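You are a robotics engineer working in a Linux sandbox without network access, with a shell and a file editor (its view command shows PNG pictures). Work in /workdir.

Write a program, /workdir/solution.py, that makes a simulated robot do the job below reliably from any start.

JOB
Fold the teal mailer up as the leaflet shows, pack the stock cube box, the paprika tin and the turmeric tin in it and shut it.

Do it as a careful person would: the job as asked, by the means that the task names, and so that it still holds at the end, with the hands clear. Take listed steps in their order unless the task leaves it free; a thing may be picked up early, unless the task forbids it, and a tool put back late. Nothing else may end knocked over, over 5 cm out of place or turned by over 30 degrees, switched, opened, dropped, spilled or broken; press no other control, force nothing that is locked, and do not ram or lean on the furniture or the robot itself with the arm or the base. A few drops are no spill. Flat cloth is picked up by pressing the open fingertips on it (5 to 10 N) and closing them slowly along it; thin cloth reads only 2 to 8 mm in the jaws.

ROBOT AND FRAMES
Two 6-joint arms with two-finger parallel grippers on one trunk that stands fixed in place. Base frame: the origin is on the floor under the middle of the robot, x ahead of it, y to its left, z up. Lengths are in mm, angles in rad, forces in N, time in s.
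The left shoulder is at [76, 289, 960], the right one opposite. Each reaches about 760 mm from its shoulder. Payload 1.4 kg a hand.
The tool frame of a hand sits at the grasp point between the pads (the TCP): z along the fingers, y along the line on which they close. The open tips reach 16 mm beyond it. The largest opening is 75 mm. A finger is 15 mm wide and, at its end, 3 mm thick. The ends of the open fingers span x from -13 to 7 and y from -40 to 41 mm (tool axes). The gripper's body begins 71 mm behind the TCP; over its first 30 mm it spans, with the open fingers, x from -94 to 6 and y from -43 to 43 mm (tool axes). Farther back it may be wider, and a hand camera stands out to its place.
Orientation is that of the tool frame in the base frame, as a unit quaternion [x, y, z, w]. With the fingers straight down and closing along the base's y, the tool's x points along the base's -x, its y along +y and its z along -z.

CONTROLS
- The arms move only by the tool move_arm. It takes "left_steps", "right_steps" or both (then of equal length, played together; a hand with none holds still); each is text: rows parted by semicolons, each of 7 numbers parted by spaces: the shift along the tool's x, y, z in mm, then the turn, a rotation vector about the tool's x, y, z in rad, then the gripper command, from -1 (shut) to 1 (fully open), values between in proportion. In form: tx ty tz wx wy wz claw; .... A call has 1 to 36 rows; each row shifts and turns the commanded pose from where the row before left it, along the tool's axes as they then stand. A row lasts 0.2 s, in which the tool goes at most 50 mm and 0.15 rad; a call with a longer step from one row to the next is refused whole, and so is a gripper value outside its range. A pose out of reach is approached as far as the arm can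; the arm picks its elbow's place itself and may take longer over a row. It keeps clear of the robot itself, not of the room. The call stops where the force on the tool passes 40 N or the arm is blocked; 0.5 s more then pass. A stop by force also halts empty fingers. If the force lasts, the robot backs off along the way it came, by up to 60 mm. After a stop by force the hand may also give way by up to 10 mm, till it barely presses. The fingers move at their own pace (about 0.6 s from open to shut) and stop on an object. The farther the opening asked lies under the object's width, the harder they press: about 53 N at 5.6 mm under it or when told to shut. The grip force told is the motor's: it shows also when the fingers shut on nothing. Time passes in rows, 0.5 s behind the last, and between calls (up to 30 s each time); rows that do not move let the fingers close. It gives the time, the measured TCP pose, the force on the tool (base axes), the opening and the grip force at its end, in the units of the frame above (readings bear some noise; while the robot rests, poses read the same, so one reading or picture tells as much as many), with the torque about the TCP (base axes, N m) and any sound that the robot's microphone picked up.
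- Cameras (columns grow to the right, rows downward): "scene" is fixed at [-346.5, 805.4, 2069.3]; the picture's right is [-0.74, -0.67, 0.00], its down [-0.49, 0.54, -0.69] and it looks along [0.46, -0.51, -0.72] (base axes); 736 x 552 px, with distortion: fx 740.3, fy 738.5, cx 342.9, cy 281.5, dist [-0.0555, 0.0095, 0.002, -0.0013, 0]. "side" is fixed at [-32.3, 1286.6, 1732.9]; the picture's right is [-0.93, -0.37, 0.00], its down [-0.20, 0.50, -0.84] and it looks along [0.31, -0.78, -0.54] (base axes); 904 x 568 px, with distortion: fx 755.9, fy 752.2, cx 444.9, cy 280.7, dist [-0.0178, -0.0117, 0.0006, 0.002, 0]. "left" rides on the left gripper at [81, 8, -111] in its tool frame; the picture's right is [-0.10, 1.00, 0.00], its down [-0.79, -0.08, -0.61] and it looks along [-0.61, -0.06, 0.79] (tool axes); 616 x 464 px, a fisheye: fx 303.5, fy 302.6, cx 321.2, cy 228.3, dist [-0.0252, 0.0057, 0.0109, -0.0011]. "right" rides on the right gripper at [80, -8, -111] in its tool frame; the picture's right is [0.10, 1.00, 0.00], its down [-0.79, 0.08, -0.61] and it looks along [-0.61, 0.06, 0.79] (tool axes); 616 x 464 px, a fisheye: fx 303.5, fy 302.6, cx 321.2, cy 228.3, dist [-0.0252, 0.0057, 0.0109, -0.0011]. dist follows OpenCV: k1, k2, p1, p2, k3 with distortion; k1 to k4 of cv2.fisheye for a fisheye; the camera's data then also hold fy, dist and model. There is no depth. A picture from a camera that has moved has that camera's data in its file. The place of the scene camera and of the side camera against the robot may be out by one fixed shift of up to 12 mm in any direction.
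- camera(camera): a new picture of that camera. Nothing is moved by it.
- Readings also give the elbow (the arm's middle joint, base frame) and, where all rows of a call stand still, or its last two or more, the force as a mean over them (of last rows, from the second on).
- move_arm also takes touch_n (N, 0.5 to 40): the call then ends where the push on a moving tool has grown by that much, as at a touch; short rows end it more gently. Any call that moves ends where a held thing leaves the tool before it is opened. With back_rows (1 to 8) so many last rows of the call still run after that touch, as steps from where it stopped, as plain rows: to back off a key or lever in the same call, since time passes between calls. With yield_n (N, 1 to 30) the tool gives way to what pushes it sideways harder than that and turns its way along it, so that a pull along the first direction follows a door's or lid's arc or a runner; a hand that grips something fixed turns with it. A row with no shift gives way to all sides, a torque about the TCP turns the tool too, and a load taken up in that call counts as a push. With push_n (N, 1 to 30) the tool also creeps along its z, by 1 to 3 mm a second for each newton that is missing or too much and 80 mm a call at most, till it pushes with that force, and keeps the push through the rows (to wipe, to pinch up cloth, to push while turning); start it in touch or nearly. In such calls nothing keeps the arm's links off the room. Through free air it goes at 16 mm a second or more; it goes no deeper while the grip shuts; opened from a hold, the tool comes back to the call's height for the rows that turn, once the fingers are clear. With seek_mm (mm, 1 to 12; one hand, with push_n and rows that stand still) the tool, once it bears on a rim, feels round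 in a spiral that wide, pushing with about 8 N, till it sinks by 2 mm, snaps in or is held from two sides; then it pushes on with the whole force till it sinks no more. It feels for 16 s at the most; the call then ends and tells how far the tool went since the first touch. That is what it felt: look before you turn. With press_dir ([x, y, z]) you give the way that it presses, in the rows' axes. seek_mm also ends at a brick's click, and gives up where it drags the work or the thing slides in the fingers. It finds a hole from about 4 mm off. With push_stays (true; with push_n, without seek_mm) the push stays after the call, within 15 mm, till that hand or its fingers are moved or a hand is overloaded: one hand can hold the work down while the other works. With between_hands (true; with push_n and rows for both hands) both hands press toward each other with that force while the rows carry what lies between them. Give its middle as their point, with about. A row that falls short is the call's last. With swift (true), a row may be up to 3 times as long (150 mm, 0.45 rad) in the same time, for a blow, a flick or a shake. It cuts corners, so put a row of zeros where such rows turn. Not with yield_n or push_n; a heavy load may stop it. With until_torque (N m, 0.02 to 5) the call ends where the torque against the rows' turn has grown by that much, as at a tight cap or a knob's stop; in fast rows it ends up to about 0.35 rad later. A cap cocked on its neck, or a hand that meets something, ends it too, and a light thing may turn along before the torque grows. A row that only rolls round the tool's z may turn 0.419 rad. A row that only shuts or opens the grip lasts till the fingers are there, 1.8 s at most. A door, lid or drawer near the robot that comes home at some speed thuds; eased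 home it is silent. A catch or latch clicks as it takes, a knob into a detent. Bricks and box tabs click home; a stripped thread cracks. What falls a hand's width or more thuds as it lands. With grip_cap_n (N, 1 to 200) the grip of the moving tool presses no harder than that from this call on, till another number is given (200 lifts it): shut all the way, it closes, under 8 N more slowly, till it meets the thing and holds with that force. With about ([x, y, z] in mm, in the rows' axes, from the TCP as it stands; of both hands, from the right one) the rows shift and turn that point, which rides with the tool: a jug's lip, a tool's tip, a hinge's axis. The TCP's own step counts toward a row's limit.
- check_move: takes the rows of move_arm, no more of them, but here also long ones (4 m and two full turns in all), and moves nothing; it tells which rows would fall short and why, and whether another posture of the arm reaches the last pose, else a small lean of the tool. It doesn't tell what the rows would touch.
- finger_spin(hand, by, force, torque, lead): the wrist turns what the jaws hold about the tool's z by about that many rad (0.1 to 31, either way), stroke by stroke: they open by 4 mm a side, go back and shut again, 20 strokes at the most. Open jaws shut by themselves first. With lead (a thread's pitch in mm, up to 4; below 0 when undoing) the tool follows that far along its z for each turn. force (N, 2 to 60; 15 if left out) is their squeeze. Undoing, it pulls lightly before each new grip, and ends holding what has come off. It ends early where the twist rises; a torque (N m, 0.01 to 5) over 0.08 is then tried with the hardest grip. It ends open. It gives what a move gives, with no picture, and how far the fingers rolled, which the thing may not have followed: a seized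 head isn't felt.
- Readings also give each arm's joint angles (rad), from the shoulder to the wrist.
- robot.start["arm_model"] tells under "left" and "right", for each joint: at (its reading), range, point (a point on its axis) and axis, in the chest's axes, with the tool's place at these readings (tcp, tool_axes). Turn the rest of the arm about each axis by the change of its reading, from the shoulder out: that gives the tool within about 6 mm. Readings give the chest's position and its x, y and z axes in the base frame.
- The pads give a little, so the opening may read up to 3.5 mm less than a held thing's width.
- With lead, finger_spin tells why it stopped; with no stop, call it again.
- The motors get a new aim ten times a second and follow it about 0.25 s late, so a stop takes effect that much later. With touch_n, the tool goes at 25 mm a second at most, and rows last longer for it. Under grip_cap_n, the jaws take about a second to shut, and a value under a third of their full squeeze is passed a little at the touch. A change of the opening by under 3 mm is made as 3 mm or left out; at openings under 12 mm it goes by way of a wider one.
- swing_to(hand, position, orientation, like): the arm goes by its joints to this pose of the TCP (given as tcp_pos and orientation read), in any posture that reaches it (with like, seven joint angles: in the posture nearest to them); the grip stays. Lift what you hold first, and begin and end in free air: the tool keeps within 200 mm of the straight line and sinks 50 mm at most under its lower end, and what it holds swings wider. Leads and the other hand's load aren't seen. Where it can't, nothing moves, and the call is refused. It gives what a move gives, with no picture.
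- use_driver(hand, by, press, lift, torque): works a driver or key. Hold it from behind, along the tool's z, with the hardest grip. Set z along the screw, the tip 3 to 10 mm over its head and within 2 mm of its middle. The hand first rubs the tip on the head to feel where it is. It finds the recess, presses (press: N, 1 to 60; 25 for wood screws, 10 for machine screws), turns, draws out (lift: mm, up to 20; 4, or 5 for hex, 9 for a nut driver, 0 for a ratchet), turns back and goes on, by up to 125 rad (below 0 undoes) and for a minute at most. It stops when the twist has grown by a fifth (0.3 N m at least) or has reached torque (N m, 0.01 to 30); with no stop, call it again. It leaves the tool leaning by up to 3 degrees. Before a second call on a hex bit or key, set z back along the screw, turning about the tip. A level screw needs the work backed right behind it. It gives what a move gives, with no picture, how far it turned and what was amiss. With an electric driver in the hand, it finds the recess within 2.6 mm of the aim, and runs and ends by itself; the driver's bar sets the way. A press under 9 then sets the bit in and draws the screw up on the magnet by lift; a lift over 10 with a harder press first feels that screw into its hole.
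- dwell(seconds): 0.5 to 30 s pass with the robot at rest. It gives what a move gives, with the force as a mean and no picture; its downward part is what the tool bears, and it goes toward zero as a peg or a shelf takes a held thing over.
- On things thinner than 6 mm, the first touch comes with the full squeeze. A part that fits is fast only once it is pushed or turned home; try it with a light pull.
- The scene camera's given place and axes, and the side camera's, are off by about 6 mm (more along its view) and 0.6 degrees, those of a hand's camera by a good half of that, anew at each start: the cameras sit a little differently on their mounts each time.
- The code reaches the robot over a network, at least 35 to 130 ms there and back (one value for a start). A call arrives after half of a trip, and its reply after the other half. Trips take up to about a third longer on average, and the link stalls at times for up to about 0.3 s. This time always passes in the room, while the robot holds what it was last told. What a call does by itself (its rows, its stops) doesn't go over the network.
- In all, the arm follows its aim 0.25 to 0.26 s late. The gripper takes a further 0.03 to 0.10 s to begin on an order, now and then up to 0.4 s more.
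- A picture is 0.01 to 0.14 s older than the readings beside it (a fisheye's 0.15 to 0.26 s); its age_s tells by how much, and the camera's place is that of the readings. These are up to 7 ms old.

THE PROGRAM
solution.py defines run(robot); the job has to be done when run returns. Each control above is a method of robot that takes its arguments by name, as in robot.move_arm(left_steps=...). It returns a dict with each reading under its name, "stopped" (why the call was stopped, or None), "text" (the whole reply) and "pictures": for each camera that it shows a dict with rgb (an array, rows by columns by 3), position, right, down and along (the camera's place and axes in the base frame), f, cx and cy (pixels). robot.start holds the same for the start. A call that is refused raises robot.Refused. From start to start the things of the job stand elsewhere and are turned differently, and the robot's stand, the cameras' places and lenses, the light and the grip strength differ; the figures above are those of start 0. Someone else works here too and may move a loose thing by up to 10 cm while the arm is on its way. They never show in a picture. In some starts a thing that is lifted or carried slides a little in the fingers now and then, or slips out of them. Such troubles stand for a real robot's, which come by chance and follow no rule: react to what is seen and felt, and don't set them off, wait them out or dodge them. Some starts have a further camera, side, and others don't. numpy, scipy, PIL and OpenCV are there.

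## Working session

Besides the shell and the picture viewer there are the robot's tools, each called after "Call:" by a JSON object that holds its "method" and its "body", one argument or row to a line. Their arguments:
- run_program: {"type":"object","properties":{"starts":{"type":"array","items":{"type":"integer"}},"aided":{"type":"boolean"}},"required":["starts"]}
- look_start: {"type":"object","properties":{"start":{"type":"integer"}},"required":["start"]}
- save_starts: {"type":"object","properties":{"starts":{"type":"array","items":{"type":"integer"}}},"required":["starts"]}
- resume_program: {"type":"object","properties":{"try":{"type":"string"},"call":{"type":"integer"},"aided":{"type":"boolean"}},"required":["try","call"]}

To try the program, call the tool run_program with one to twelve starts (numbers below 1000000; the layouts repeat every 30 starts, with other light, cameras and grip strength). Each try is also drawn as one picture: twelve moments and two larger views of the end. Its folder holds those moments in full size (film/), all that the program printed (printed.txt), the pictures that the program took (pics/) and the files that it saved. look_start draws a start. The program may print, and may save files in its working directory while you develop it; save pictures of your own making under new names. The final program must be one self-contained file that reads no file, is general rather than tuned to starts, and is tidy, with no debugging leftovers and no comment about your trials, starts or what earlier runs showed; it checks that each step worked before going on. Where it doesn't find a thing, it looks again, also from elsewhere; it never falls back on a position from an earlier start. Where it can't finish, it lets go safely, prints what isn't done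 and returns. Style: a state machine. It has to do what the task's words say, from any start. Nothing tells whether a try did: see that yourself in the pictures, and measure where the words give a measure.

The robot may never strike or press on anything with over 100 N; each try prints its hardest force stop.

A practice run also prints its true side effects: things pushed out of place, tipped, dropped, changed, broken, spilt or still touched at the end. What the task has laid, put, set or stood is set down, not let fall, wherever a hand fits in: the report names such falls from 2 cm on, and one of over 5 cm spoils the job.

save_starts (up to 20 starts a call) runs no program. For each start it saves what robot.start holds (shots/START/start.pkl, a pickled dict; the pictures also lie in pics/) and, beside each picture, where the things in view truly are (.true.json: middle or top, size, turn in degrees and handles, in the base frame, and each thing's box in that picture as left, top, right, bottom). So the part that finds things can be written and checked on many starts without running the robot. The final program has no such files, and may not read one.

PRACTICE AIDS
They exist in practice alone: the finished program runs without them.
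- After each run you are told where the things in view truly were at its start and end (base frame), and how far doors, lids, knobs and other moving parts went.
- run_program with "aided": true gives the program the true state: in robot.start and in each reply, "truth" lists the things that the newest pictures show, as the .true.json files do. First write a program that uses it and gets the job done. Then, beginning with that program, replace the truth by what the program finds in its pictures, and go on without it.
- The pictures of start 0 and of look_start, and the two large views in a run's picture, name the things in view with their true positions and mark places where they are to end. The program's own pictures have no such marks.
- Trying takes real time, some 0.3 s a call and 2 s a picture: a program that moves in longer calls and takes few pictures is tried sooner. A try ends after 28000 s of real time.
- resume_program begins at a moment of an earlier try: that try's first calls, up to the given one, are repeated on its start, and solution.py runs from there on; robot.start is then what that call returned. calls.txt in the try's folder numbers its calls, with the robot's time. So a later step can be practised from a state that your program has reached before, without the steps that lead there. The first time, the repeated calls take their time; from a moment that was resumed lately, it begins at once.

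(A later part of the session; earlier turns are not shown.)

```bash
cd /workdir; cat src/h_folds.py
```

```text
# ---------------------------------------------------------------- the folds


def springs_to(angle):
    """Where a crease comes to rest after it has been held at an angle."""
    return max(0.0, 0.62 * angle - 6)


def resists(mailer, name, length, start):
    """Torque in N mm with which a crease of some length, at rest at a start angle, pushes back."""
    return length * np.clip(0.06 * (mailer.angles[name] - start), 0.0, 1.6)


class Folds(Hands):

    def drag_to(self, place, press=5):
        """Slide the flat mailer to another place with the shut tips of both hands on its floor."""
        m, arms = self.mailer, self.body.arms

        def ways(goal):
            def build(m, p):
                stops = [m.moved(m.place + t * (goal - m.place)) for t in (0, 0.25, 0.5, 0.75, 1)]
                return [(stop, {hand: Step(touching(attitude(stops[2], s * p[hand + ' heading'], p[hand + ' back'], s * p[hand + ' out']),
                                                    stop.spot('floor', p[hand + ' u'], s * p[hand + ' v'], 3.0), -UP), -press * UP, 0.0)
                                for hand, s in SIDE.items()}) for stop in stops]
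            return [(build, {f'{hand} {name}': value for hand in SIDE for name, value in
                             (('heading', (-60, 35)), ('back', (-8, 15)), ('out', (20, 15)), ('u', (-5, 15)), ('v', (66, 8)))})]
        slack = vec(7, 7, 4)
        moments = self.plan_towards(place + np.clip(0.3 * (place - m.place), -slack, slack), ways)
        path = [steps for _, steps in moments]
        self.arrive({hand: Step(shifted(drawn_back(step.T, 40), 8 * UP), width=0.0) for hand, step in path[0].items()})
        self.confirm(SIDE)
        self.go({hand: [Step(shifted(step.T, 4 * UP), speed=70), Step(step.T, step.push[:3], speed=25)] for hand, step in path[0].items()})
        start = {hand: path[0][hand].tip(arms[hand].now) for hand in SIDE}
        pull = {hand: 0.4 * press * capped(path[-1][hand].tip() - path[0][hand].tip(), 10) / 10 for hand in SIDE}
        for steps in path[1:] + path[-1:] * 2:
            self.go({hand: steps[hand].changed(force=pull[hand]) for hand in SIDE}, speed=45)
            lag = {hand: (steps[hand].tip() - path[0][hand].tip() + start[hand] - steps[hand].tip(arms[hand].now)) * LEVEL for hand in SIDE}
            self.note(f'lag {lag["left"][:2]} {lag["right"][:2]}')
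            pull = {hand: capped(pull[hand] + 0.12 * lag[hand], press) for hand in SIDE}
        ends = {hand: shifted(path[-1][hand].T, -lag[hand]) for hand in SIDE}
        self.go({hand: [Step(T, -press * UP), Step(shifted(T, 5 * UP)), Step(shifted(drawn_back(T, 40), 8 * UP))] for hand, T in ends.items()})
        self.mailer = Mailer(moments[-1][0].place, m.angles)

    def pinch_wing(self, hand='left', top=44, press=18):
        """Kink a flat wing up: one fingertip pins the lid behind the crease, the other pad lifts the wing's edge."""
        name, s, length, wide = f'{hand} wing', SIDE[hand], 49, 68.0
        self.plan([self.raising(hand)], mailer=self.mailer.bent({name: 18}))

        def way(facing):
            def build(m, p):
                out = m.way(0, s, 0)

                def placed(behind, angle, gap=0.0):
                    dx = length * cosd(angle) + 1.5 * sind(angle) + behind + gap
                    dy = length * sind(angle) - 1.5 * cosd(angle) - 1.5 - (angle == 0)
                    width, lifted = np.hypot(dx, dy), angle > 0
                    y, z = facing * (out * dx + UP * dy) / width, (out * dy - UP * dx) / width
                    R = np.c_[np.cross(y, z), y, z] @ ry(-p['tilt'])
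                    corner = vec(np.clip(0.5 + p['tilt'], -5, 6), -facing * (width / 2 + 3 * lifted), 16)
                    T = pose(R, m.spot('floor', 187, s * 87, 3.0) - (behind + 3 * lifted) * out - R @ corner)
                    return m.bent({name: angle}, (name,)), Step(T, -press * UP, width - 3 * (gap == 0), -facing * width * (0.5 if lifted else 0.05))
                (flat, seat), room = placed(wide - length - 5.5, 0, 5.5), wide - length - 10
                path = [(flat, Step(shifted(seat.T, 40 * UP), width=wide)), (flat, seat), placed(room, 0)]
                path += [placed(room * (1 - top * t / 50), top * t) for t in (0.25, 0.5, 0.75, 1)] + [placed(room * (1 - top / 50), 0.45 * top)]
                return [(bent, {hand: step}) for bent, step in path]
            return build, {'tilt': (18, 14)}
        above, seat, pinch, *lift, lower = steps = [steps[hand] for _, steps in self.plan([way(s), way(-s)], False)]
        self.make_room(hand, steps)
        self.arrive({hand: above})
        self.confirm([hand])
        seat.speed, lower = 15, lower.changed(force=6 * UP)
        for step in lift + [lower]:
            step.width = length - 12
        self.go({hand: [Step(shifted(seat.T, 4 * UP), width=wide), seat]}, speed=60)
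        self.go({hand: [pinch] * 4}, grip_cap_n=15)
        self.note(f'shut w{self.body[hand].width:.1f}')
        self.go({hand: lift}, spin=0.4, grip_cap_n=10)
        self.note(f'lifted w{self.body[hand].width:.1f}')
        if self.body[hand].width > length - 9:
            self.body.dwell(4)
        self.go({hand: lower}, spin=0.5)
        loose = Step(lower.T, lower.push[:3], min(75.0, self.body[hand].width + 3), lower.push[3])
        self.go({hand: [loose, loose, Step(shifted(lower.T, 6 * UP), speed=100), Step(shifted(lower.T, 40 * UP), width=75.0)]}, grip_cap_n=GRIP)
        self.mailer = Mailer(self.mailer.place, {**self.mailer.angles, name: 0.55 * top - 6})

    def raise_back(self, top=None):
        self.fold(self.plan([self.raising('left', top)]), 14 if top else 5)

    def raising(self, hand, top=None):
        """The fingers slide under the kinked wing and the lid and lift the back wall. They may go on alone, and bend it far over."""
        s, wing, start = SIDE[hand], f'{hand} wing', self.mailer.angles['back']
        soft = (wing, f'{hand} back ear')

        def build(m, p):
            def lying(lean, skew):
                return m.frame[:3, :3] @ rz(-s * skew) @ rx(-s * lean) @ rz(s * p['roll']) @ DOWN
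            low, flat, last = lying(p['low lean'], p['skew']), lying(p['lean'], p['skew']), lying(p['end lean'], p['end skew'])
            inward, bearing, alone = [], [], []
            for v, w, speed in ((175, 45, None), (148, 7, None), (148, -3, 12), (146, 2, 20), (135, 2, 25), (124, 2, 25)):
                T = touching(low, carry(m.frame, (174, s * v, w)), -UP)
                inward.append((m.bent({}, soft), Step(T, width=0.0, speed=speed)))
            for v, push in ((104, 2), (86, 3.5)):
                T = touching(low, carry(m.frame, (174, s * v, 2.5)), -UP)
                bearing.append((m.bent({'back': 0}, soft + ('lid', 'flap')), Step(T, m.way(0, -push * s, 0), 0.0)))
            for angle, r, v in ((10, 114, 82), (24, 112, 80), (39, 108, 78), (55, 102, 74), (71, 92, 68),
                                (86, 78, 66), (102, 66, 66), (115, 57, 66), (126, 52, 66), (136, 51, 66))[:10 if top else 9]:
                bent = m.bent({'back': angle, wing: 30, 'lid': 0.1 * max(0, r - 58) - 1.6 * max(0, angle - 126)}, soft + ('lid',) * (r > 58))
                name = 'lid' if r > 58 else 'back'
                R = between(low, flat, angle / 20) if angle < 80 else between(flat, last, (angle - 80) / 50)
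                T = touching(R, bent.spot(name, 59 + r, s * v), bent.inward(name))
                push = resists(bent, 'back', 190, -6) / r * bent.inward('back') + m.way(0, -2 * s * (angle < 75), 0)
                bearing.append((bent, Step(T, push, 0.0)))
            for angle in (127, *np.linspace(137, top, 3)) if top else ():
                bent = m.bent({'back': angle, wing: 30, 'lid': 0}, soft)
                T = touching(last, bent.spot('back', 59 + 51, s * 66), bent.inward('back'))
                alone.append((bent, Step(T, m.way(-1, 0, np.interp(angle, (127, 140, top), (-7, -11, -16))), 0.0)))
            if start > 18:
                bearing = [(bent, step) for bent, step in bearing if bent.angles['back'] > start - 8]
                near = shifted(bearing[0][1].T, -np.interp(start, (20, 50), (12, 24)) * bearing[0][0].inward('back'))
                inward = [(m, Step(T, width=0.0)) for T in (drawn_back(near, 100), near)]
            rest = m.bent({'back': springs_to(top or 130), wing: 20}, soft)
            outward = [(bent, Step(step.T, 0.3 * step.push[:3], 0.0)) for bent, step in bearing[-2::-1]
                       if bent.angles['back'] > rest.angles['back']]
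            clear = touching(flat, rest.spot('back', 59 + 80, s * 70, -14), rest.inward('back'))
            outward += [(rest, Step(clear, width=0.0)), (rest, Step(drawn_back(clear, 100), width=0.0))]
            return Script(hand, on_floor(m, p, s * (66 - p['apart'])), inward, bearing, outward, alone)
        free = {'low lean': (54, 3), 'lean': (70, 2), 'skew': (-16, 4), 'roll': (-2, 4), 'end lean': (48, 8), 'end skew': (14, 8),
                'hold u': (4, 5), 'apart': (25, 12), **holder(OTHER[hand], -96, -47, 13, (12, 5, 10))}
        return build, free

    def kink(self, name, top):
        """Give a flat wall a set: one hand pins it to the table, the other tips the mailer up by its flap."""
        rest, front = springs_to(top), name == 'front'

        def way(hand, facing):
            s, other = SIDE[hand], OTHER[hand]

            def build(m, p):
                clear, _, pin = holding(m, p, *((-75, s * p['along']) if front else (-p['along'], s * 120)))
                tipped = [m.tipped(name, angle) for angle in (*np.linspace(0, top, 4), (top + rest) / 2, rest)]
                level = m.bent({name: rest}, (name, 'flap'))
                return [(stop, {hand: step, other: grip}) for stop, step, grip in
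                        zip([m, *tipped, level, level], [clear] + [pin] * 6 + [clear] * 2, by_flap(other, facing, p, tipped + [level]))]
            free = ({'along': (70, 10), **holder(hand, 10, -34, 42, (45, 12, 8)), 'grip lean': (43, 25), 'grip v': (28, 15)} if front else
                    {'along': (12, 10), **holder(hand, 0, -24, 46, (30, 12, 8)), 'grip lean': (70, 20), 'grip v': (50, 10)})
            return build, free
        hands = ('left', 'right') if front else (name.split()[0],)
        moments = self.plan([way(hand, facing * SIDE[hand]) for facing in (1, -1) for hand in hands])
        hand, other = moments[0][1]
        clear, pin = moments[0][1][hand], moments[1][1][hand]
        near, (above, *held, down, away) = Step(shifted(pin.T, 4 * UP), speed=70), [steps[other].T for _, steps in moments]
        self.arrive(moments[0][1])
        self.confirm([hand, other])
        self.take(other, held[0])
        self.go({hand: [near, pin]})
        self.go({other: held[1:4], hand: pin}, speed=80, spin=0.35)
        self.note(f'tipped F{self.body[hand].force}')
        self.body.dwell(5)
        self.go({other: held[4:], hand: pin}, speed=80, spin=0.35)
        self.go({hand: [near, clear]})
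        self.note('free')
        self.go({other: down}, speed=80, spin=0.35)
        self.release(other, down, away)
        self.mailer = Mailer(self.mailer.place, moments[-1][0].angles)

    def press_front(self, top=158):
        """Get the fingers under the front wall and bend it far over, so that it stays upright."""
        start = self.mailer.angles['front']

        def way(hand):
            s = SIDE[hand]

            def build(m, p):
                first = attitude(m, p['heading'], p['back'], p['left'])
                last = attitude(m, p['heading'], p['end back'], p['end left'])

                def placed(angle, off=0.0):
                    bent = m.bent({'front': angle}, ('front',) * bool(angle < 70))
                    reach, normal = np.interp(angle, (35, 70, 110, 158), (39, 48, 52, 52)), bent.inward('front')
                    T = touching(between(first, last, (angle - 55) / 60), bent.spot('front', -59 - reach, p['v']), normal)
                    T = shifted(beneath(T, bent, 'front') if angle < 70 else T, -off * normal)
                    push = resists(bent, 'front', 190, start - 5) / 48
                    push = np.interp(angle, (125, 140, 155), (push, 11, 17)) * unit(normal - np.interp(angle, (100, 135), (0, 0.4)) * UP)
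                    return bent, Step(shifted(T, max(0, TABLE + 4 - lowest(T, 0.0)) * UP), (off == 0) * push, 0.0)
                bent, near = placed(start, 12)
                ahead = np.interp(start, (30, 60), (22, 0))
                inward = [(bent, Step(shifted(near.T, m.way(*by)), width=0.0)) for by in ((-15 - ahead, 0, 35), (-6 - ahead, 0, 2), (-6, 0, 0))]
                bearing = [placed(angle) for angle in np.linspace(start, top, int((top - start) / 15) + 2)]
                rest = springs_to(top)
                outward = [(bent, step.changed(force=-0.7 * step.push[:3])) for bent, step in bearing[-2::-1] if bent.angles['front'] > rest]
                bent, clear = placed(rest, 14)
                outward += [(bent, clear), (bent, Step(shifted(clear.T, m.way(-12, 10 * s, 40)), width=0.0))]
                return Script(hand, on_floor(m, p, p['v'] - s * p['apart']), inward, bearing, outward)
            return build, {'heading': (-70 * s, 30), 'back': (-47, 4), 'left': (23 * s, 12), 'end back': (-34, 10), 'end left': (42 * s, 10),
                           'v': (0, 25), 'hold u': (15, 5), 'apart': (42, 12), **holder(OTHER[hand], -90, -5, 41, (20, 8, 8))}
        self.fold(self.plan([way('left'), way('right')]), 14)

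    def turn_ear(self, hand, end, top=145):
        name, s, e = f'{hand} {end} ear', SIDE[hand], 1 if end == 'back' else -1
        start = self.mailer.angles[name]

        def build(m, p):
            def lying(lean, skew):
                return m.frame[:3, :3] @ rz(-s * e * skew) @ rx(-s * lean) @ rz(s * p['roll']) @ DOWN
            first, last = lying(p['lean'], p['skew']), lying(p['end lean'], p['end skew'])

            def placed(angle, off=0.0):
                bent = m.bent({name: angle}, (name,))
                point = bent.spot(name, e * (59 + np.interp(angle, (80, top), (p['height'], 14))), s * (95 + 42), -off)
                T = touching(between(first, last, angle / top), point, bent.inward(name))
                return bent, Step(T, (off == 0) * resists(bent, name, 55, start - 10) / 42 * bent.inward(name), 0.0)
            bearing = [placed(angle) for angle in np.linspace(start, top, int((top - start) / 20) + 2)]
            near = placed(start, 12)[1]
            inward = [(m, Step(drawn_back(near.T, 60), width=0.0)), (m, near)]
            outward = [placed(angle, 3) for angle in np.linspace(top - 10, springs_to(top), 3)] + [placed(springs_to(top), 15)]
            outward.append((outward[-1][0], Step(drawn_back(outward[-1][1].T, 60), width=0.0)))
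            return Script(hand, on_floor(m, p, -s * p['apart']), inward, bearing, outward)
        free = {'lean': (48, 12), 'skew': (15 - 12 * e, 15), 'roll': (22, 25), 'end lean': (47 + 4 * e, 15), 'end skew': (-10 - 28 * e, 20),
                'height': (24, 3), 'hold u': (0, 10), 'apart': (35, 15), **holder(OTHER[hand], -82, -9, 22)}
        self.fold(self.plan([(build, free)]), 6)

    def roll_side(self, hand):
        """Lift a side over its ears, roll its inner wall down with one finger while the other backs it, and snap it home."""
        s, angles = SIDE[hand], self.mailer.angles
        outer, top, inner = (f'{hand} {part}' for part in ('outer', 'top', 'inner'))
        soft = (outer, top, inner, f'{hand} front ear', f'{hand} back ear')
        first, kink = min(angles[outer] + 2, 80), angles[top] + angles[inner]

        def build(m, p):
            def shaped(up, over):
                strip = np.clip(over - 22, 0.3 * over, 79)
                return m.bent({outer: up, top: strip, inner: over - strip}, soft)

            def lying(lean, tilt):
                return m.frame[:3, :3] @ rx(-s * lean) @ ry(tilt) @ DOWN
            low, u, bearing = lying(p['lean'], p['low tilt']), p['u'], []
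            for up in np.linspace(first, 88, int((88 - first) / 15) + 2):
                bent = shaped(up, kink + np.interp(up, (first, first + 15, first + 75), (0, 6, 18)))
                R = between(lying(40, p['tilt']), low, np.interp(up, (40, 88), (1, 0)))
                T = touching(R, bent.spot(inner, u, s * (163.2 + 38)), bent.inward(inner))
                bearing.append((bent, Step(beneath(T, bent, inner), min(2.5, 1 + (up - first) / 15) * bent.inward(inner), 0.0)))
            T = shifted(bearing[0][1].T, -8 * m.inward(inner))
            T = shifted(T, max(0, TABLE + 5 - lowest(T, 0.0)) * UP)
            inward = [(m.bent({}, soft), Step(shifted(T, m.way(0, s * v, w)), width=0.0)) for v, w in ((45, 40), (30, 0), (0, 0))]
            for over, lean, r, gap in ((25, 38, 38, 12), (44, 35, 38, 10), (62, 30, 38, 8), (80, 22, 36, 6), (98, 15, 34, 4), (116, 8, 34, 3),
                                       (134, 3, 36, 2), (150, 0, 38, 1), (166, 0, 38, 0), (180, 0, 38, 0)):
                bent, R = shaped(90, over), lying(lean, p['tilt'])
                point = bent.spot(inner, u, s * (163.2 + r))
                width = min(75, (99.7 + gap - (point - m.frame[:3, 3]) @ m.way(0, s, 0)) / cosd(lean))
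                T = touching(R, point, bent.inward(inner), width, -s)
                down = np.interp(over, (50, 110, 150, 170), (2, 4, 2, 0))
                if over > kink + 12:
                    bearing.append((bent, Step(T, m.way(0, -2.5 * s * (over < 100), -down), width, -s * width / 2)))
            done = shaped(90, 180)
            T = pose(R, done.spot('floor', u, s * 95, 23)) @ pose(p=-TIP)
            if kink > 150:
                inward, bearing = [(done, Step(drawn_back(T, mm), width=50.0)) for mm in (60, 0)], []
            snapped = about(T @ pose(p=TIP - (0, 0, 26)), m.way(s, 0, 0), 13) @ T
            outward = [(done, Step(T, width=26.0))] * 3 + [(done, Step(drawn_back(T, 70), width=26.0))]
            return Script(hand, on_floor(m, p, -s * p['apart']), inward, bearing + [(done, Step(T, width=0.0))], outward,
                          finish=[(done, Step(snapped, width=10.0))])
        free = {'lean': (48, 6), 'low tilt': (-8, 15), 'tilt': (-27, 10), 'u': (0, 6), 'hold u': (-3, 12), 'apart': (44, 15),
                **holder(OTHER[hand], -78, -12, 27)}
        script, clicks = self.plan([(build, free)]), self.body.clicks + 2
        self.fold(script, lambda hand, hold: self.snap(hand, hold, clicks))
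        return self.body.clicks >= clicks

    def snap(self, hand, hold, clicks):
        """Squeeze the rolled wall and rock its top inward till its tabs have clicked home. Gives where the fingertips held it."""
        arm, axis = self.body[hand], self.mailer.way(SIDE[hand], 0, 0)
        for _ in range(3):
            T = arm.now
            self.go({hand: [Step(T, width=0.0)] * 3, OTHER[hand]: hold})
            self.note(f'squeezed w{arm.width:.1f}')
            if arm.width < 12:
                break
        for angle in (7, 13, 19, 25):
            rocked = Step(about(T @ pose(p=TIP - (0, 0, 26)), axis, angle) @ T, -(4 + angle / 4) * UP, 0.0)
            if self.body.clicks < clicks and self.in_way(hand, [rocked]) > -10:
                self.go({hand: [rocked] * 2, OTHER[hand]: hold})
                self.note(f'rocked {angle} w{arm.width:.1f}')
        return carry(T, TIP)

    def twist(self, hands, name, top, lid=0.0):
        """Take a wing or the flap between the fingers and turn it about its crease, while the lid leans by some angle."""
        start, upright = self.mailer.angles[name], self.mailer.angles['lid']
        rest = start + np.sign(top - start) * springs_to(abs(top - start))
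        back = upright + np.sign(lid) * springs_to(abs(lid))

        def way(hand, facing):
            s = SIDE[hand]

            def build(m, p):
                grip = pose(edgewise(s * p['lean'], facing), (265, s * p['along'], 1.5) if name == 'flap' else (p['along'], s * 118, 1.5))

                def placed(angle, leaning, width=0.0, away=0.0):
                    bent = m.bent({name: angle, 'lid': leaning}, (name,))
                    return bent, Step(drawn_back(bent.fold(name) @ grip, away), width=width)
                inward = [placed(start, upright, 45.0, 50)] + [placed(start, upright, width) for width in (45.0, 15.0, 0.0)]
                bearing = [placed(start + (top - start) * t, upright + lid * t) for t in np.linspace(0, 1, int(abs(top - start) / 22) + 2)]
                outward = [placed((top + rest) / 2, (upright + lid + back) / 2), placed(rest, back), placed(rest, back, 15.0),
                           placed(rest, back, 30.0), placed(rest, back, 30.0, 50)]
                return Script(hand, on_floor(m, p, -s * p['apart']), inward, bearing, outward)
            free = ({'lean': (42, 10), 'along': (70, 4), 'apart': (22, 12), **holder(OTHER[hand], 0, -31, 2)} if name == 'flap' else
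                    {'lean': (36, 20), 'along': (188, 5), 'apart': (32, 12), **holder(OTHER[hand], -80, -11, 22)})
            return build, {**free, 'hold u': (-3, 10)}
        self.fold(self.plan([way(hand, facing * SIDE[hand]) for facing in (1, -1) for hand in hands]), 5)

    def crimp_wing(self, hand):
        """One finger sweeps a wing over; then both press it flat against the lid."""
        name, s = f'{hand} wing', SIDE[hand]
        start, lid = self.mailer.angles[name], self.mailer.angles['lid']

        def build(m, p):
            def placed(angle, push=1, free=0.0):
                bent = m.bent({name: angle, 'lid': lid + np.interp(angle - start, (0, 20, 90), (0, 4, 2))}, (name, 'lid'))
                normal, lean = bent.inward(name), np.interp(angle, (60, 150), (p['lean'], 0))
                r, gap = np.interp(angle, (30, 80, 130), (41, 38, 34)), np.interp(angle, (0, 60, 100, 130), (25, 12, 5, 0))
                force = push * resists(bent, name, 103, start - 8) / 38 * (normal + bent.inward('lid') * max(0, -cosd(angle)))
                return bent, astride(bent, name, r, s * p['along'], lean, p['tilt'], s, gap + 2 * free, force).changed(-free * normal)
            bearing = [placed(angle) for angle in np.linspace(start, 170, int((170 - start) / 20) + 2)]
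            (bent, flat), near, (rest, clear) = bearing[-1], placed(start, 0, 10)[1], placed(103, 0, 10)
            inward = [(m, Step(drawn_back(near.T, 55), width=near.width)), (m.bent({}, (name,)), near)]
            outward = [placed(140, 0, 2), (rest, clear), (rest, Step(drawn_back(clear.T, 55), width=clear.width))]
            return Script(hand, on_floor(m, p, -s * p['apart']), inward, bearing + [(bent, Step(flat.T, width=0.0))], outward)
        free = {'tilt': (47, 8), 'along': (-172, 3), 'lean': (10, 6), 'hold u': (-4, 10), 'apart': (30, 12), **holder(OTHER[hand], 0, -34, 2)}
        self.fold(self.plan([(build, free)]), 8)

    def tucking(self, hand):
        """One hand stands behind the box. The other, astride lid and flap, steers the flap in behind the front wall."""
        s, lid, flap = SIDE[hand], self.mailer.angles['lid'], self.mailer.angles['flap']

        def build(m, p):
            path = []
            for angle, fold, r, gap, press in ((lid, flap, 36, 14, 0), (lid + 5, flap + 10, 36, 6, 0), (lid + 12, 100, 34, 3, 0),
                                               (26, 112, 32, 1, 0), (40, 115, 31, 1, 2), (52, 115, 30, 1, 4.5),
                                               (61, 115, 29, 1, 5.5), (66, 115, 28, 0, 5.5), (71, 113, 26, 0, 5)):
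                if len(path) < 3 or angle > lid + 15 or angle > 70:
                    bent = m.bent({'lid': angle, 'flap': fold}, ('flap', 'lid'))
                    push = press * bent.inward('flap') + min(1, (angle - lid) / 12) * (2.5 * bent.inward('lid') - UP)
                    path.append((bent, astride(bent, 'flap', r, s * p['along'], max(14, angle - 12), p['tilt'], -s, gap, push)))
            near = path[0][1].changed(-8 * m.inward('flap'))
            inward = [(m, Step(drawn_back(near.T, 50), width=near.width)), (m, near)]
            last, rest = path[-1][1], m.bent({'lid': 74, 'flap': 99}, ('flap', 'lid'))
            T = shifted(last.T, m.way(-8, 0, 0))
            loose = [Step(T, -3 * UP, last.width + 16)] * 2 + [Step(drawn_back(T, mm), width=last.width + 16) for mm in (10, 60)]
            return Script(hand, holding(m, p, 68, s * p['along'], 0.0), inward, path, [(rest, step) for step in loose])
        return build, {'tilt': (47, 12), 'along': (-20, 12), **holder(OTHER[hand], -16, 15, 44)}

    def tuck(self):
        self.fold(self.plan([self.tucking(hand) for hand in SIDE]), 0.5)

    def press_lid(self):
        start = min(self.mailer.angles['lid'], 85)

        def way(hand):
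            def build(m, p):
                R = attitude(m, SIDE[hand] * p['heading'], p['back'], SIDE[hand] * p['out'])

                def placed(angle, push=0.0, off=0.0):
                    bent = m.bent({'lid': angle, 'flap': 180 - angle}, ('lid', 'flap'))
                    return bent, Step(touching(R, bent.spot('lid', 117 + 88, 0, -off), bent.inward('lid')), -push * UP, 0.0)
                bearing = [placed(start + (90 - start) * t, push) for t, push in ((0, 2), (0.35, 5), (0.7, 7), (1, 9), (1, 14))]
                return Script(hand, None, [placed(start, 0, 45), placed(start, 0, 8)], bearing, [placed(90, 0, 5), placed(90, 0, 60)])
            return build, {'heading': (-40, 30), 'back': (-5, 10), 'out': (10, 10)}
        self.fold_alone(self.plan([way(hand) for hand in SIDE], False), 10)
```

```bash
cd /workdir; cat src/i_goods.py src/j_pack.py; cat src/z_dev.py x_dev.py e.py
```

```text
# ---------------------------------------------------------------- seeing the goods

BOX = 'stock cube box'
GOODS = {BOX: Thing(pose(), (18, 34, 10)), 'paprika tin': Thing(pose(), (0, 0, 10), 22), 'turmeric tin': Thing(pose(), (0, 0, 10), 22)}
BOARD = Thing(pose(), (135, 60, 6))


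def coloured_part(name):
    """Corners of what has a thing's own colour: the whole box, the lid of a tin."""
    if name == BOX:
        return np.array(block((-18, 18), (-34, 34), (-10, 10)), float)
    return np.array([(22 * cosd(angle), 22 * sind(angle), z) for angle in range(0, 360, 12) for z in (-2, 10)])


def without_print(image, size):
    return cv2.morphologyEx(image, cv2.MORPH_CLOSE, cv2.getStructuringElement(cv2.MORPH_ELLIPSE, (int(size) | 1,) * 2))


def find_good(views, name, allowed, support):
    """The pose of a thing somewhere on the allowed part of the map, or None. support gives the height of what lies under a point."""
    tint = without_print(np.max([view.overhead(view.tints[name], TABLE + 26) for view in views], 0), 7)
    score, found = (cv2.blur(tint, (9, 9)) - 0.7 * cv2.blur(tint, (27, 27))) * allowed, [(0.0, None)]
    while score.max() > 0.15 and len(found) < 5 and found[-1][0] < 0.8:
        spot = MAP.reshape(-1, 2)[score.argmax()]
        found.append(fit_good(views, name, vec(*spot, support(spot) + 10)))
        score = score * (np.linalg.norm(MAP - spot, axis=2) > 40)
    share, T = max(found, key=lambda fit: fit[0])
    return T if share > 0.55 else None


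def fit_good(views, name, middle):
    """Fit a thing's outline to pictures. Gives the share of it that shows in the best of them, and the thing's pose."""
    corners, scales = coloured_part(name), [view.focal[0] / np.linalg.norm(middle - view.pose[:3, 3]) for view in views]
    tints = [without_print(view.tints[name], 26 * scale) for view, scale in zip(views, scales)]

    def placed(x):
        return pose(rz(x[3]), middle + x[:3])

    def edges(view, tint, scale, T, mm):
        points, along = rim(corners[ConvexHull(view.project(carry(T, corners))).vertices], 4.0)
        points = points + 2 * along
        pixels, normals = across(view, carry(T, points), along @ T[:3, :3].T, view.pose)
        normals *= np.sign(((view.project(T[:3, 3]) - pixels) * normals).sum(1))[:, None]
        where, height, _, _ = find_steps(tint, pixels, normals, max(2.0, mm * scale))
        seen = pixels + (where[:, None] - 0.8 * (name == BOX)) * normals
        good = (height > 0.25) & (sample(view.hidden, seen - 3 * normals, 1.0) < 0.5)
        return lambda x: np.where(good, ((view.project(carry(placed(x), points)) - seen) * normals).sum(1), 9 * mm) / max(1.2, 1.5 * scale)

    def refined(start):
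        x = start
        for mm in (14, 7, 3, 2):
            offsets = [edges(*each, placed(x), mm) for each in zip(views, tints, scales)]
            x = least_squares(lambda x: np.concatenate([off(x) for off in offsets] + [(x - start) / (20, 20, 0.5, 40)]), x,
                              loss='cauchy', f_scale=mm / 3).x
        return max((np.abs(off(x)) < 1.2).mean() for off in offsets), placed(x)
    return max((refined(vec(0, 0, 0, yaw)) for yaw in (range(-75, 90, 30) if name == BOX else (0,))), key=lambda fit: fit[0])


# ---------------------------------------------------------------- packing

PADS = vec(-3, 0, 8)


def heading_of(v):
    return np.degrees(np.arctan2(v[1], v[0]))


def leaning(heading, lean):
    """A hand that closes level and points down and along a heading."""
    return rz(heading) @ ry(-lean) @ DOWN


class Packer(Folds):

    def __init__(self, body):
        super().__init__(body)
        self.goods, self.taken_at = self.room.goods, None

    def packed(self, name):
        thing, frame = self.goods[name], inverse(self.mailer.frame)
        u, v, w = np.abs(carry(frame @ thing.T, coloured_part(name))).max(0)
        return u < 58 and v < 82 and w < 50

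    def packing(self, name, slot, flip):
        """A thing is taken across its width and set down at a slot of the floor, leaning about as it did when it was taken."""
        thing, hand = self.goods[name], 'right'
        middle, width, length = thing.T[:3, 3], 2 * (thing.half[1] + thing.radius), thing.half[0] + thing.radius
        radial, wide = heading_of(middle - self.body[hand].chain.shoulder), min(75.0, width + 24)
        square = (heading_of(thing.T[:3, 0]) - radial + 90) % 180 - 90

        def build(m, p):
            heading = radial + (square - 180 * flip * np.sign(square) if name == BOX else p['heading'])
            pick = pose(leaning(heading, p['lean']), middle) @ pose(p=-PADS)
            pick = shifted(pick, max(0, middle[2] - 7 - lowest(pick, width)) * UP)
            held, lean, u, v = carry(inverse(pick), middle), p['lean'] + p['tip'], slot[0] + p['u'], slot[1] + p['v']

            def over(u, w, lean):
                return pose(leaning(m.place[2] + p['turn'], lean), m.spot('floor', u, v, w)) @ pose(p=-held)
            put = over(u, 3 + 10 * cosd(p['tip']) + length * abs(sind(p['tip'])), lean)
            put = shifted(put, max(0, TABLE + 4 - lowest(put, width)) * UP)
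            high, loose = max(lean, p['high lean']), min(75.0, width + 10)
            steps = [Step(shifted(pick, 40 * UP), width=wide), Step(pick, width=wide), Step(shifted(pick, 70 * UP), width=width),
                     *(Step(T, width=width) for T in (over(-65, 100, high), over(-18, 78, high), shifted(put, m.way(-4, 0, 24)))),
                     Step(put, width=loose), Step(shifted(drawn_back(put, 40), 6 * UP), width=loose), Step(over(-65, 100, high), width=loose)]
            return [(m, {hand: step}) for step in steps]
        free = {'lean': (46 if name == BOX else 33, 10), 'tip': (0, 7), 'high lean': (46, 10), 'u': (0, 2), 'v': (0, 1), 'turn': (0, 4 if name == BOX else 10)}
        return build, free if name == BOX else {**free, 'heading': (0, 25)}

    def pack(self, name):
        hand, arm, thing = 'right', self.body['right'], self.goods[name]
        others = [other for key, other in self.goods.items() if key != name]
        self.room.in_hand, self.room.far = name, max(self.room.far, thing.T[0, 3] + 70)
        slots = [(30, 0), (30, 25), (30, -25), (-18, 0)] if name == BOX else [(-16, 29), (-16, -29), (-16, 0), (28, 29), (28, -29)]
        slots = [slot for slot in slots if all(other.gap(carry(self.mailer.frame @ pose(p=(*slot, 13)), rim(coloured_part(name)[::2] * LEVEL, 8)[0])).min() > 1 for other in others)]
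        if not slots:
            raise Trouble(f'there is no room in the mailer for the {name}')
        ways = [self.packing(name, slots[0], flip) for flip in (0, 1)] if name == BOX else [self.packing(name, slot, 0) for slot in slots[:2]]
        hover, pick, lifted, *way_in, put, clear, away = steps = [steps[hand] for _, steps in self.plan(ways)]
        self.room.in_hand = None
        self.make_room(hand, steps)
        self.arrive({hand: hover})
        self.grasp(name, hover, pick)
        self.go({hand: Step(shifted(arm.meant, 70 * UP))}, speed=90)
        self.still_holds(name)
        self.room.in_hand = name
        self.haul(way_in[0].T)
        self.still_holds(name)
        self.confirm([])
        self.go({hand: [step.T for step in way_in[1:]]}, speed=70)
        self.set_down(put.T)
        self.goods[name] = thing.at(put.T @ inverse(pick.T) @ thing.T)
        self.go({hand: [clear, away]}, speed=70)

    def haul(self, goal):
        self.go({'right': self.room.route('right', goal, self.body['right'].width, self.mailer, 30.0)}, speed=150, spin=0.5, by_joints=True)

    def set_down(self, T):
        arm = self.body['right']
        self.go({'right': [Step(shifted(T, 3 * UP), speed=40), Step(T, -3 * UP, speed=15)]})
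        self.note(f'put h{arm.now[2, 3] - T[2, 3]:.1f} w{arm.width:.1f}')
        self.taken_at = None
        self.go({'right': [Step(arm.now, width=min(75.0, arm.width + more)) for more in (5, 5, 11, 11)]})

    def put_back(self):
        """Return a thing that is still in the fingers to where it was taken."""
        T, self.taken_at = self.taken_at, None
        if T is not None and self.body['right'].width > 15:
            self.haul(shifted(T, 70 * UP))
            self.set_down(T)

    def grasp(self, name, hover, pick):
        """Look at the thing from just above, line the fingers up with it, come down and shut them."""
        hand, arm, planned = 'right', self.body['right'], self.goods[name].T
        for _ in range(5):
            seen = self.sight_good(name)
            twist = (heading_of(seen[:3, 0]) - heading_of(planned[:3, 0]) + 90) % 180 - 90 if name == BOX else 0.0
            shift = (seen[:3, 3] - planned[:3, 3]) * LEVEL
            if np.linalg.norm(shift) > 18 or abs(twist) > 12:
                raise Moved(f'the {name} has moved')
            change = pose(p=shift) @ about(planned, UP, twist)
            off = carry(inverse(change @ hover.T), carry(arm.now, PADS)) - PADS
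            self.note(f'aim {off}')
            if abs(off[1]) < (0.9 if name == BOX else 3) and np.linalg.norm(off) < 5:
                break
            self.go({hand: [Step(change @ hover.T)] * 2}, speed=30)
        T = change @ pick.T
        self.go({hand: [Step(shifted(T, 22 * UP), speed=60), Step(T), Step(T)]}, speed=30)
        self.note(f'down {carry(inverse(T), arm.now[:3, 3])}')
        if arm.now[2, 3] > T[2, 3] + 7:
            raise Trouble(f'a finger has landed on the {name}')
        self.go({hand: [Step(T, width=0.0)] * 6}, grip_cap_n=GRIP)
        self.taken_at = T
        self.note(f'shut w{arm.width:.1f}')
        self.still_holds(name)

    def still_holds(self, name):
        if self.body['right'].width < 15:
            raise Trouble(f'the {name} is not in the fingers')


# ---- development aids
import pickle, os, sys
np.set_printoptions(precision=1, suppress=True, linewidth=200)
SHORT={'front wall':'F','back wall':'B','left front ear':'eLF','right front ear':'eRF','left back ear':'eLB','right back ear':'eRB','left outer wall':'oL','right outer wall':'oR','left wall top':'tL','right wall top':'tR','left inner wall':'iL','right inner wall':'iR','lid':'lid','left lid wing':'wL','right lid wing':'wR','tuck flap':'flap'}
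def truth(r):
    return {t['name'].replace('teal mailer ',''):t for t in r.get('truth') or []}
LAST={}
def tline(r):
    T=truth(r);m=T.get('teal mailer');s=''
    if m: s=f"M({m['centre'][0]:.0f},{m['centre'][1]:.0f},{m['centre'][2]:.0f},{m['yaw']+90:.0f},t{m['tilt']})"
    return s+' '+' '.join(f"{k}={T[n]['now']:.1f}" for n,k in SHORT.items() if n in T and abs(T[n]['now'])>=1.5)
class Counted:
    def __init__(s,robot,n=0): s._r=robot;s.n=n;s.start=robot.start;s.Refused=robot.Refused;s.last=robot.start
    def __getattr__(s,k):
        f=getattr(s._r,k)
        def g(**a):
            s.n+=1;s.last=f(**a)
            if 'out of reach' in s.last['text']: print('SHORT',[l for l in s.last['text'].split(chr(10)) if 'out of reach' in l])
            LAST.update({n:t['now'] for n,t in truth(s.last).items() if 'now' in t});return s.last
        return g
TN={'front':'front wall','back':'back wall','lid':'lid','flap':'tuck flap'}
for h_ in SIDE: TN.update({f'{h_} front ear':f'{h_} front ear',f'{h_} back ear':f'{h_} back ear',f'{h_} outer':f'{h_} outer wall',f'{h_} top':f'{h_} wall top',f'{h_} inner':f'{h_} inner wall',f'{h_} wing':f'{h_} lid wing'})
def true_mailer(r,m):
    T=truth(r);A=dict(m.angles)
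    for n,t in TN.items():
        if t in T: A[n]=T[t]['now']
        elif t in LAST: A[n]=LAST[t]
    if 'teal mailer' not in T: return Mailer(m.place,A)
    c=T['teal mailer'];pl=vec(*c['centre'][:2],(c['yaw']+180)%180-90);z=Mailer((0,0,0),A);P=[(0,0)];Q=[c['centre'][:2]]
    for n,t in TN.items():
        if t in T and n not in('lid','flap') and 'wing' not in n and all(TN[q] in T for q in TN if q in (PANELS[n][0],)):
            o=PANELS[n][1][:3,3].copy()
            if 'ear' in n: o[0]=np.sign(o[0])*89
            P.append(carry(z.fold(n),o)[:2]);Q.append(T[t]['pivot'][:2])
    P,Q=np.array(P),np.array(Q)
    x=least_squares(lambda x:np.r_[(P@rz(x[2])[:2,:2].T+x[:2]-Q).ravel(),x[2]-pl[2]],pl,loss='soft_l1').x
    return Mailer(x,A)
def mline(m): return f'({m.place[0]:.1f},{m.place[1]:.1f},{m.place[2]:.1f}) '+' '.join(f"{SHORT[TN[n]]}={a:.0f}" for n,a in m.angles.items() if abs(a)>.5)
def draw(moments,out,body=None):
    from PIL import Image,ImageDraw
    views=[np.array([[0,-1,0],[-1,0,0],[0,0,1.]]),np.array([[0,-1,0],[0,0,-1],[-1,0,0.]]),np.array([[-1,0,0],[0,0,-1],[0,1,0.]])]
    S=.62;W,H=400,290;im=Image.new('RGB',(W*3,H*len(moments)),'white');d=ImageDraw.Draw(im)
    for i,(m,steps) in enumerate(moments):
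        for j,V in enumerate(views):
            c=m.frame[:3,3]+(0,0,130 if j else 0);f=lambda P:((np.asarray(P)-c)@V.T)*S+(W*j+W/2,H*i+H/2+(30 if j else 0),0);polys=[]
            for n,(_,_,o) in PANELS.items(): polys.append((f(carry(m.fold(n),np.c_[o,o[:,0]*0+1.5])),(90,200,190)))
            for h,s in steps.items():
                col=(255,150,150) if h=='left' else (150,150,255);F=FINGER+(0,s.width/2,0)
                for X in(F,F*(1,-1,1),PALM,CAMERA):
                    P=f(carry(s.T,X));polys.append((P[ConvexHull(P[:,:2],qhull_options='QJ').vertices],col))
                ch=Chain(SIDE[h]);B=f(balls(ch,ch.solve(s.T)[None],np.array([s.width]))[0])
                for p,r in zip(B[-11:],RADII[-11:]*S): d.ellipse([p[0]-r,p[1]-r,p[0]+r,p[1]+r],outline=col)
            for P,col in sorted(polys,key=lambda t:t[0][:,2].mean()): d.polygon([tuple(p[:2]) for p in P],fill=col,outline='black')
    im.save(out)
import re,time,gzip
def pack_view(v):
    d={k:getattr(v,k) for k in('focal','centre','dist','fisheye','pose','name')};d['png']=cv2.imencode('.png',v.rgb)[1];d['hidden']=cv2.imencode('.png',np.uint8(v.hidden))[1];return d
class Dev(Job):
    aided=True;stop_at=None;record=True
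    def __init__(s,robot):
        Job.__init__(s,robot);s.log=open('log.txt','a',1);s.old={};s.n=0;s.t0=time.time();s.seen=[]
    def note(s,tag):
        t=tline(s.body.robot.last).split();old=s.old;new={}
        for w in t:
            k=w.split('=')[0] if '=' in w else 'M';new[k]=w if k=='M' else f"{k}={float(w.split('=')[1]):.0f}"
        s.old={**old,**new};line=' '.join([tag,*[v for k,v in new.items() if old.get(k)!=v],*s.body.sounds])
        print(' ',re.sub(r' +',' ',re.sub(r'(\d)\.( |\])',r'\1\2',line)).replace('[ ','[').replace('-0 ','0 ').replace(',741,',',').replace(',t0)',')'),file=s.log);s.body.sounds.clear()
    def view(s,c):
        v=Job.view(s,c);s.seen.append(s.body.robot.last.get('truth'));s.seen=s.seen[-4:];return v
    def true_state(s,n):
        T={}
        for t in s.seen[-n:]: T.update({x['name']:x for x in t or []})
        return true_mailer({'truth':list(T.values())},s.mailer),T
    gauge=np.eye(4);limit=1750
    def gauged(s,m):
        F=s.gauge@m.frame;return Mailer((*F[:2,3],heading_of(F[:3,0])),m.angles)
    def search_goods(s,names):
        if s.room.board is None: s.regauge()
        Job.search_goods(s,names)
    def regauge(s):
        if s.aided: s.gauge=s.mailer.frame@inverse(s.true_state(2)[0].frame)
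    def survey(s):
        first=s.room.board is None;Job.survey(s)
        if not first: s.regauge()
    def judge(s,views):
        m,T=s.true_state(len(views));m=s.gauged(m) if 'teal mailer' in T else m;s.n+=1;kind=sys._getframe(2).f_code.co_name
        if s.record: pickle.dump(dict(views=[pack_view(v) for v in views],kind=kind,step=s.step,guess=(s.mailer.place,s.mailer.angles),true=(m.place,m.angles),T=T,gauge=s.gauge,latched=set(s.latched),goods={k:v.T for k,v in s.goods.items()}),open(f'rec_{s.body.robot.n:04d}.pkl','wb'))
        if kind=='inspect': s.note('SEEN '+mline(m))
        return m
    def on_recover(s):
        r=Job.on_recover(s);return State.GIVE_UP if s.mishaps>7 else r
    def on_inspect(s):
        r=Job.on_inspect(s);s.save(f'{s.body.robot.n:04d}')
        print(f'== {s.step} [{s.body.robot.n}] t{s.body.reading.get("time_s",0):.0f} real{time.time()-s.t0:.0f}',file=s.log)
        return State.END if s.tries[s.step]>=3 or s.body.reading['time_s']>s.limit or s.stop_at and s.step and re.search(s.stop_at,s.step) else r
    KEEP='gauge fixed goods board taken_at tries shifts mishaps latched step'.split()
    def save(s,name):
        pickle.dump(dict(n=s.body.robot.n,arms={h:{k:v for k,v in a.__dict__.items() if k!='chain'} for h,a in s.body.arms.items()},place=s.mailer.place,angles=s.mailer.angles,
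            room=(s.room.edge,s.room.far),last=dict(LAST),keep={k:getattr(s,k) for k in s.KEEP if k not in('goods','board')},goods={k:v.T for k,v in s.goods.items()},board=s.room.board.T),open(f'ck_{name}.pkl','wb'))
    def report(s):
        print(dict((k,v) for k,v in s.tries.items() if v>1),'shifts',sum(s.shifts.values()),'mishaps',s.mishaps,'end at',s.step,mline(s.mailer) if s.mailer else '')
def resume(robot,path,cls=None):
    d=pickle.load(open('/workdir/runs/'+path,'rb'));robot=Counted(robot,d['n'])
    if 'left_tcp_pos' not in robot.start: robot.start=robot.dwell(seconds=0.5)
    robot.start.setdefault('pictures',{});j=(cls or Dev)(robot);j.__dict__.update(d['keep']);LAST.update(d['last'])
    for h in SIDE: j.body[h].__dict__.update(d['arms'][h])
    j.mailer=j.last_seen=j.surveyed=Mailer(d['place'],d['angles']);j.room.edge,j.room.far=d['room'];j.goods.update({k:GOODS[k].at(T) for k,T in d['goods'].items()});j.room.board=BOARD.at(d['board'])
    return j
def run(robot):
    j=Dev(Counted(robot))
    try: j.run()
    except Exception:
        import traceback;print(traceback.format_exc()[-900:])
    j.report()
```

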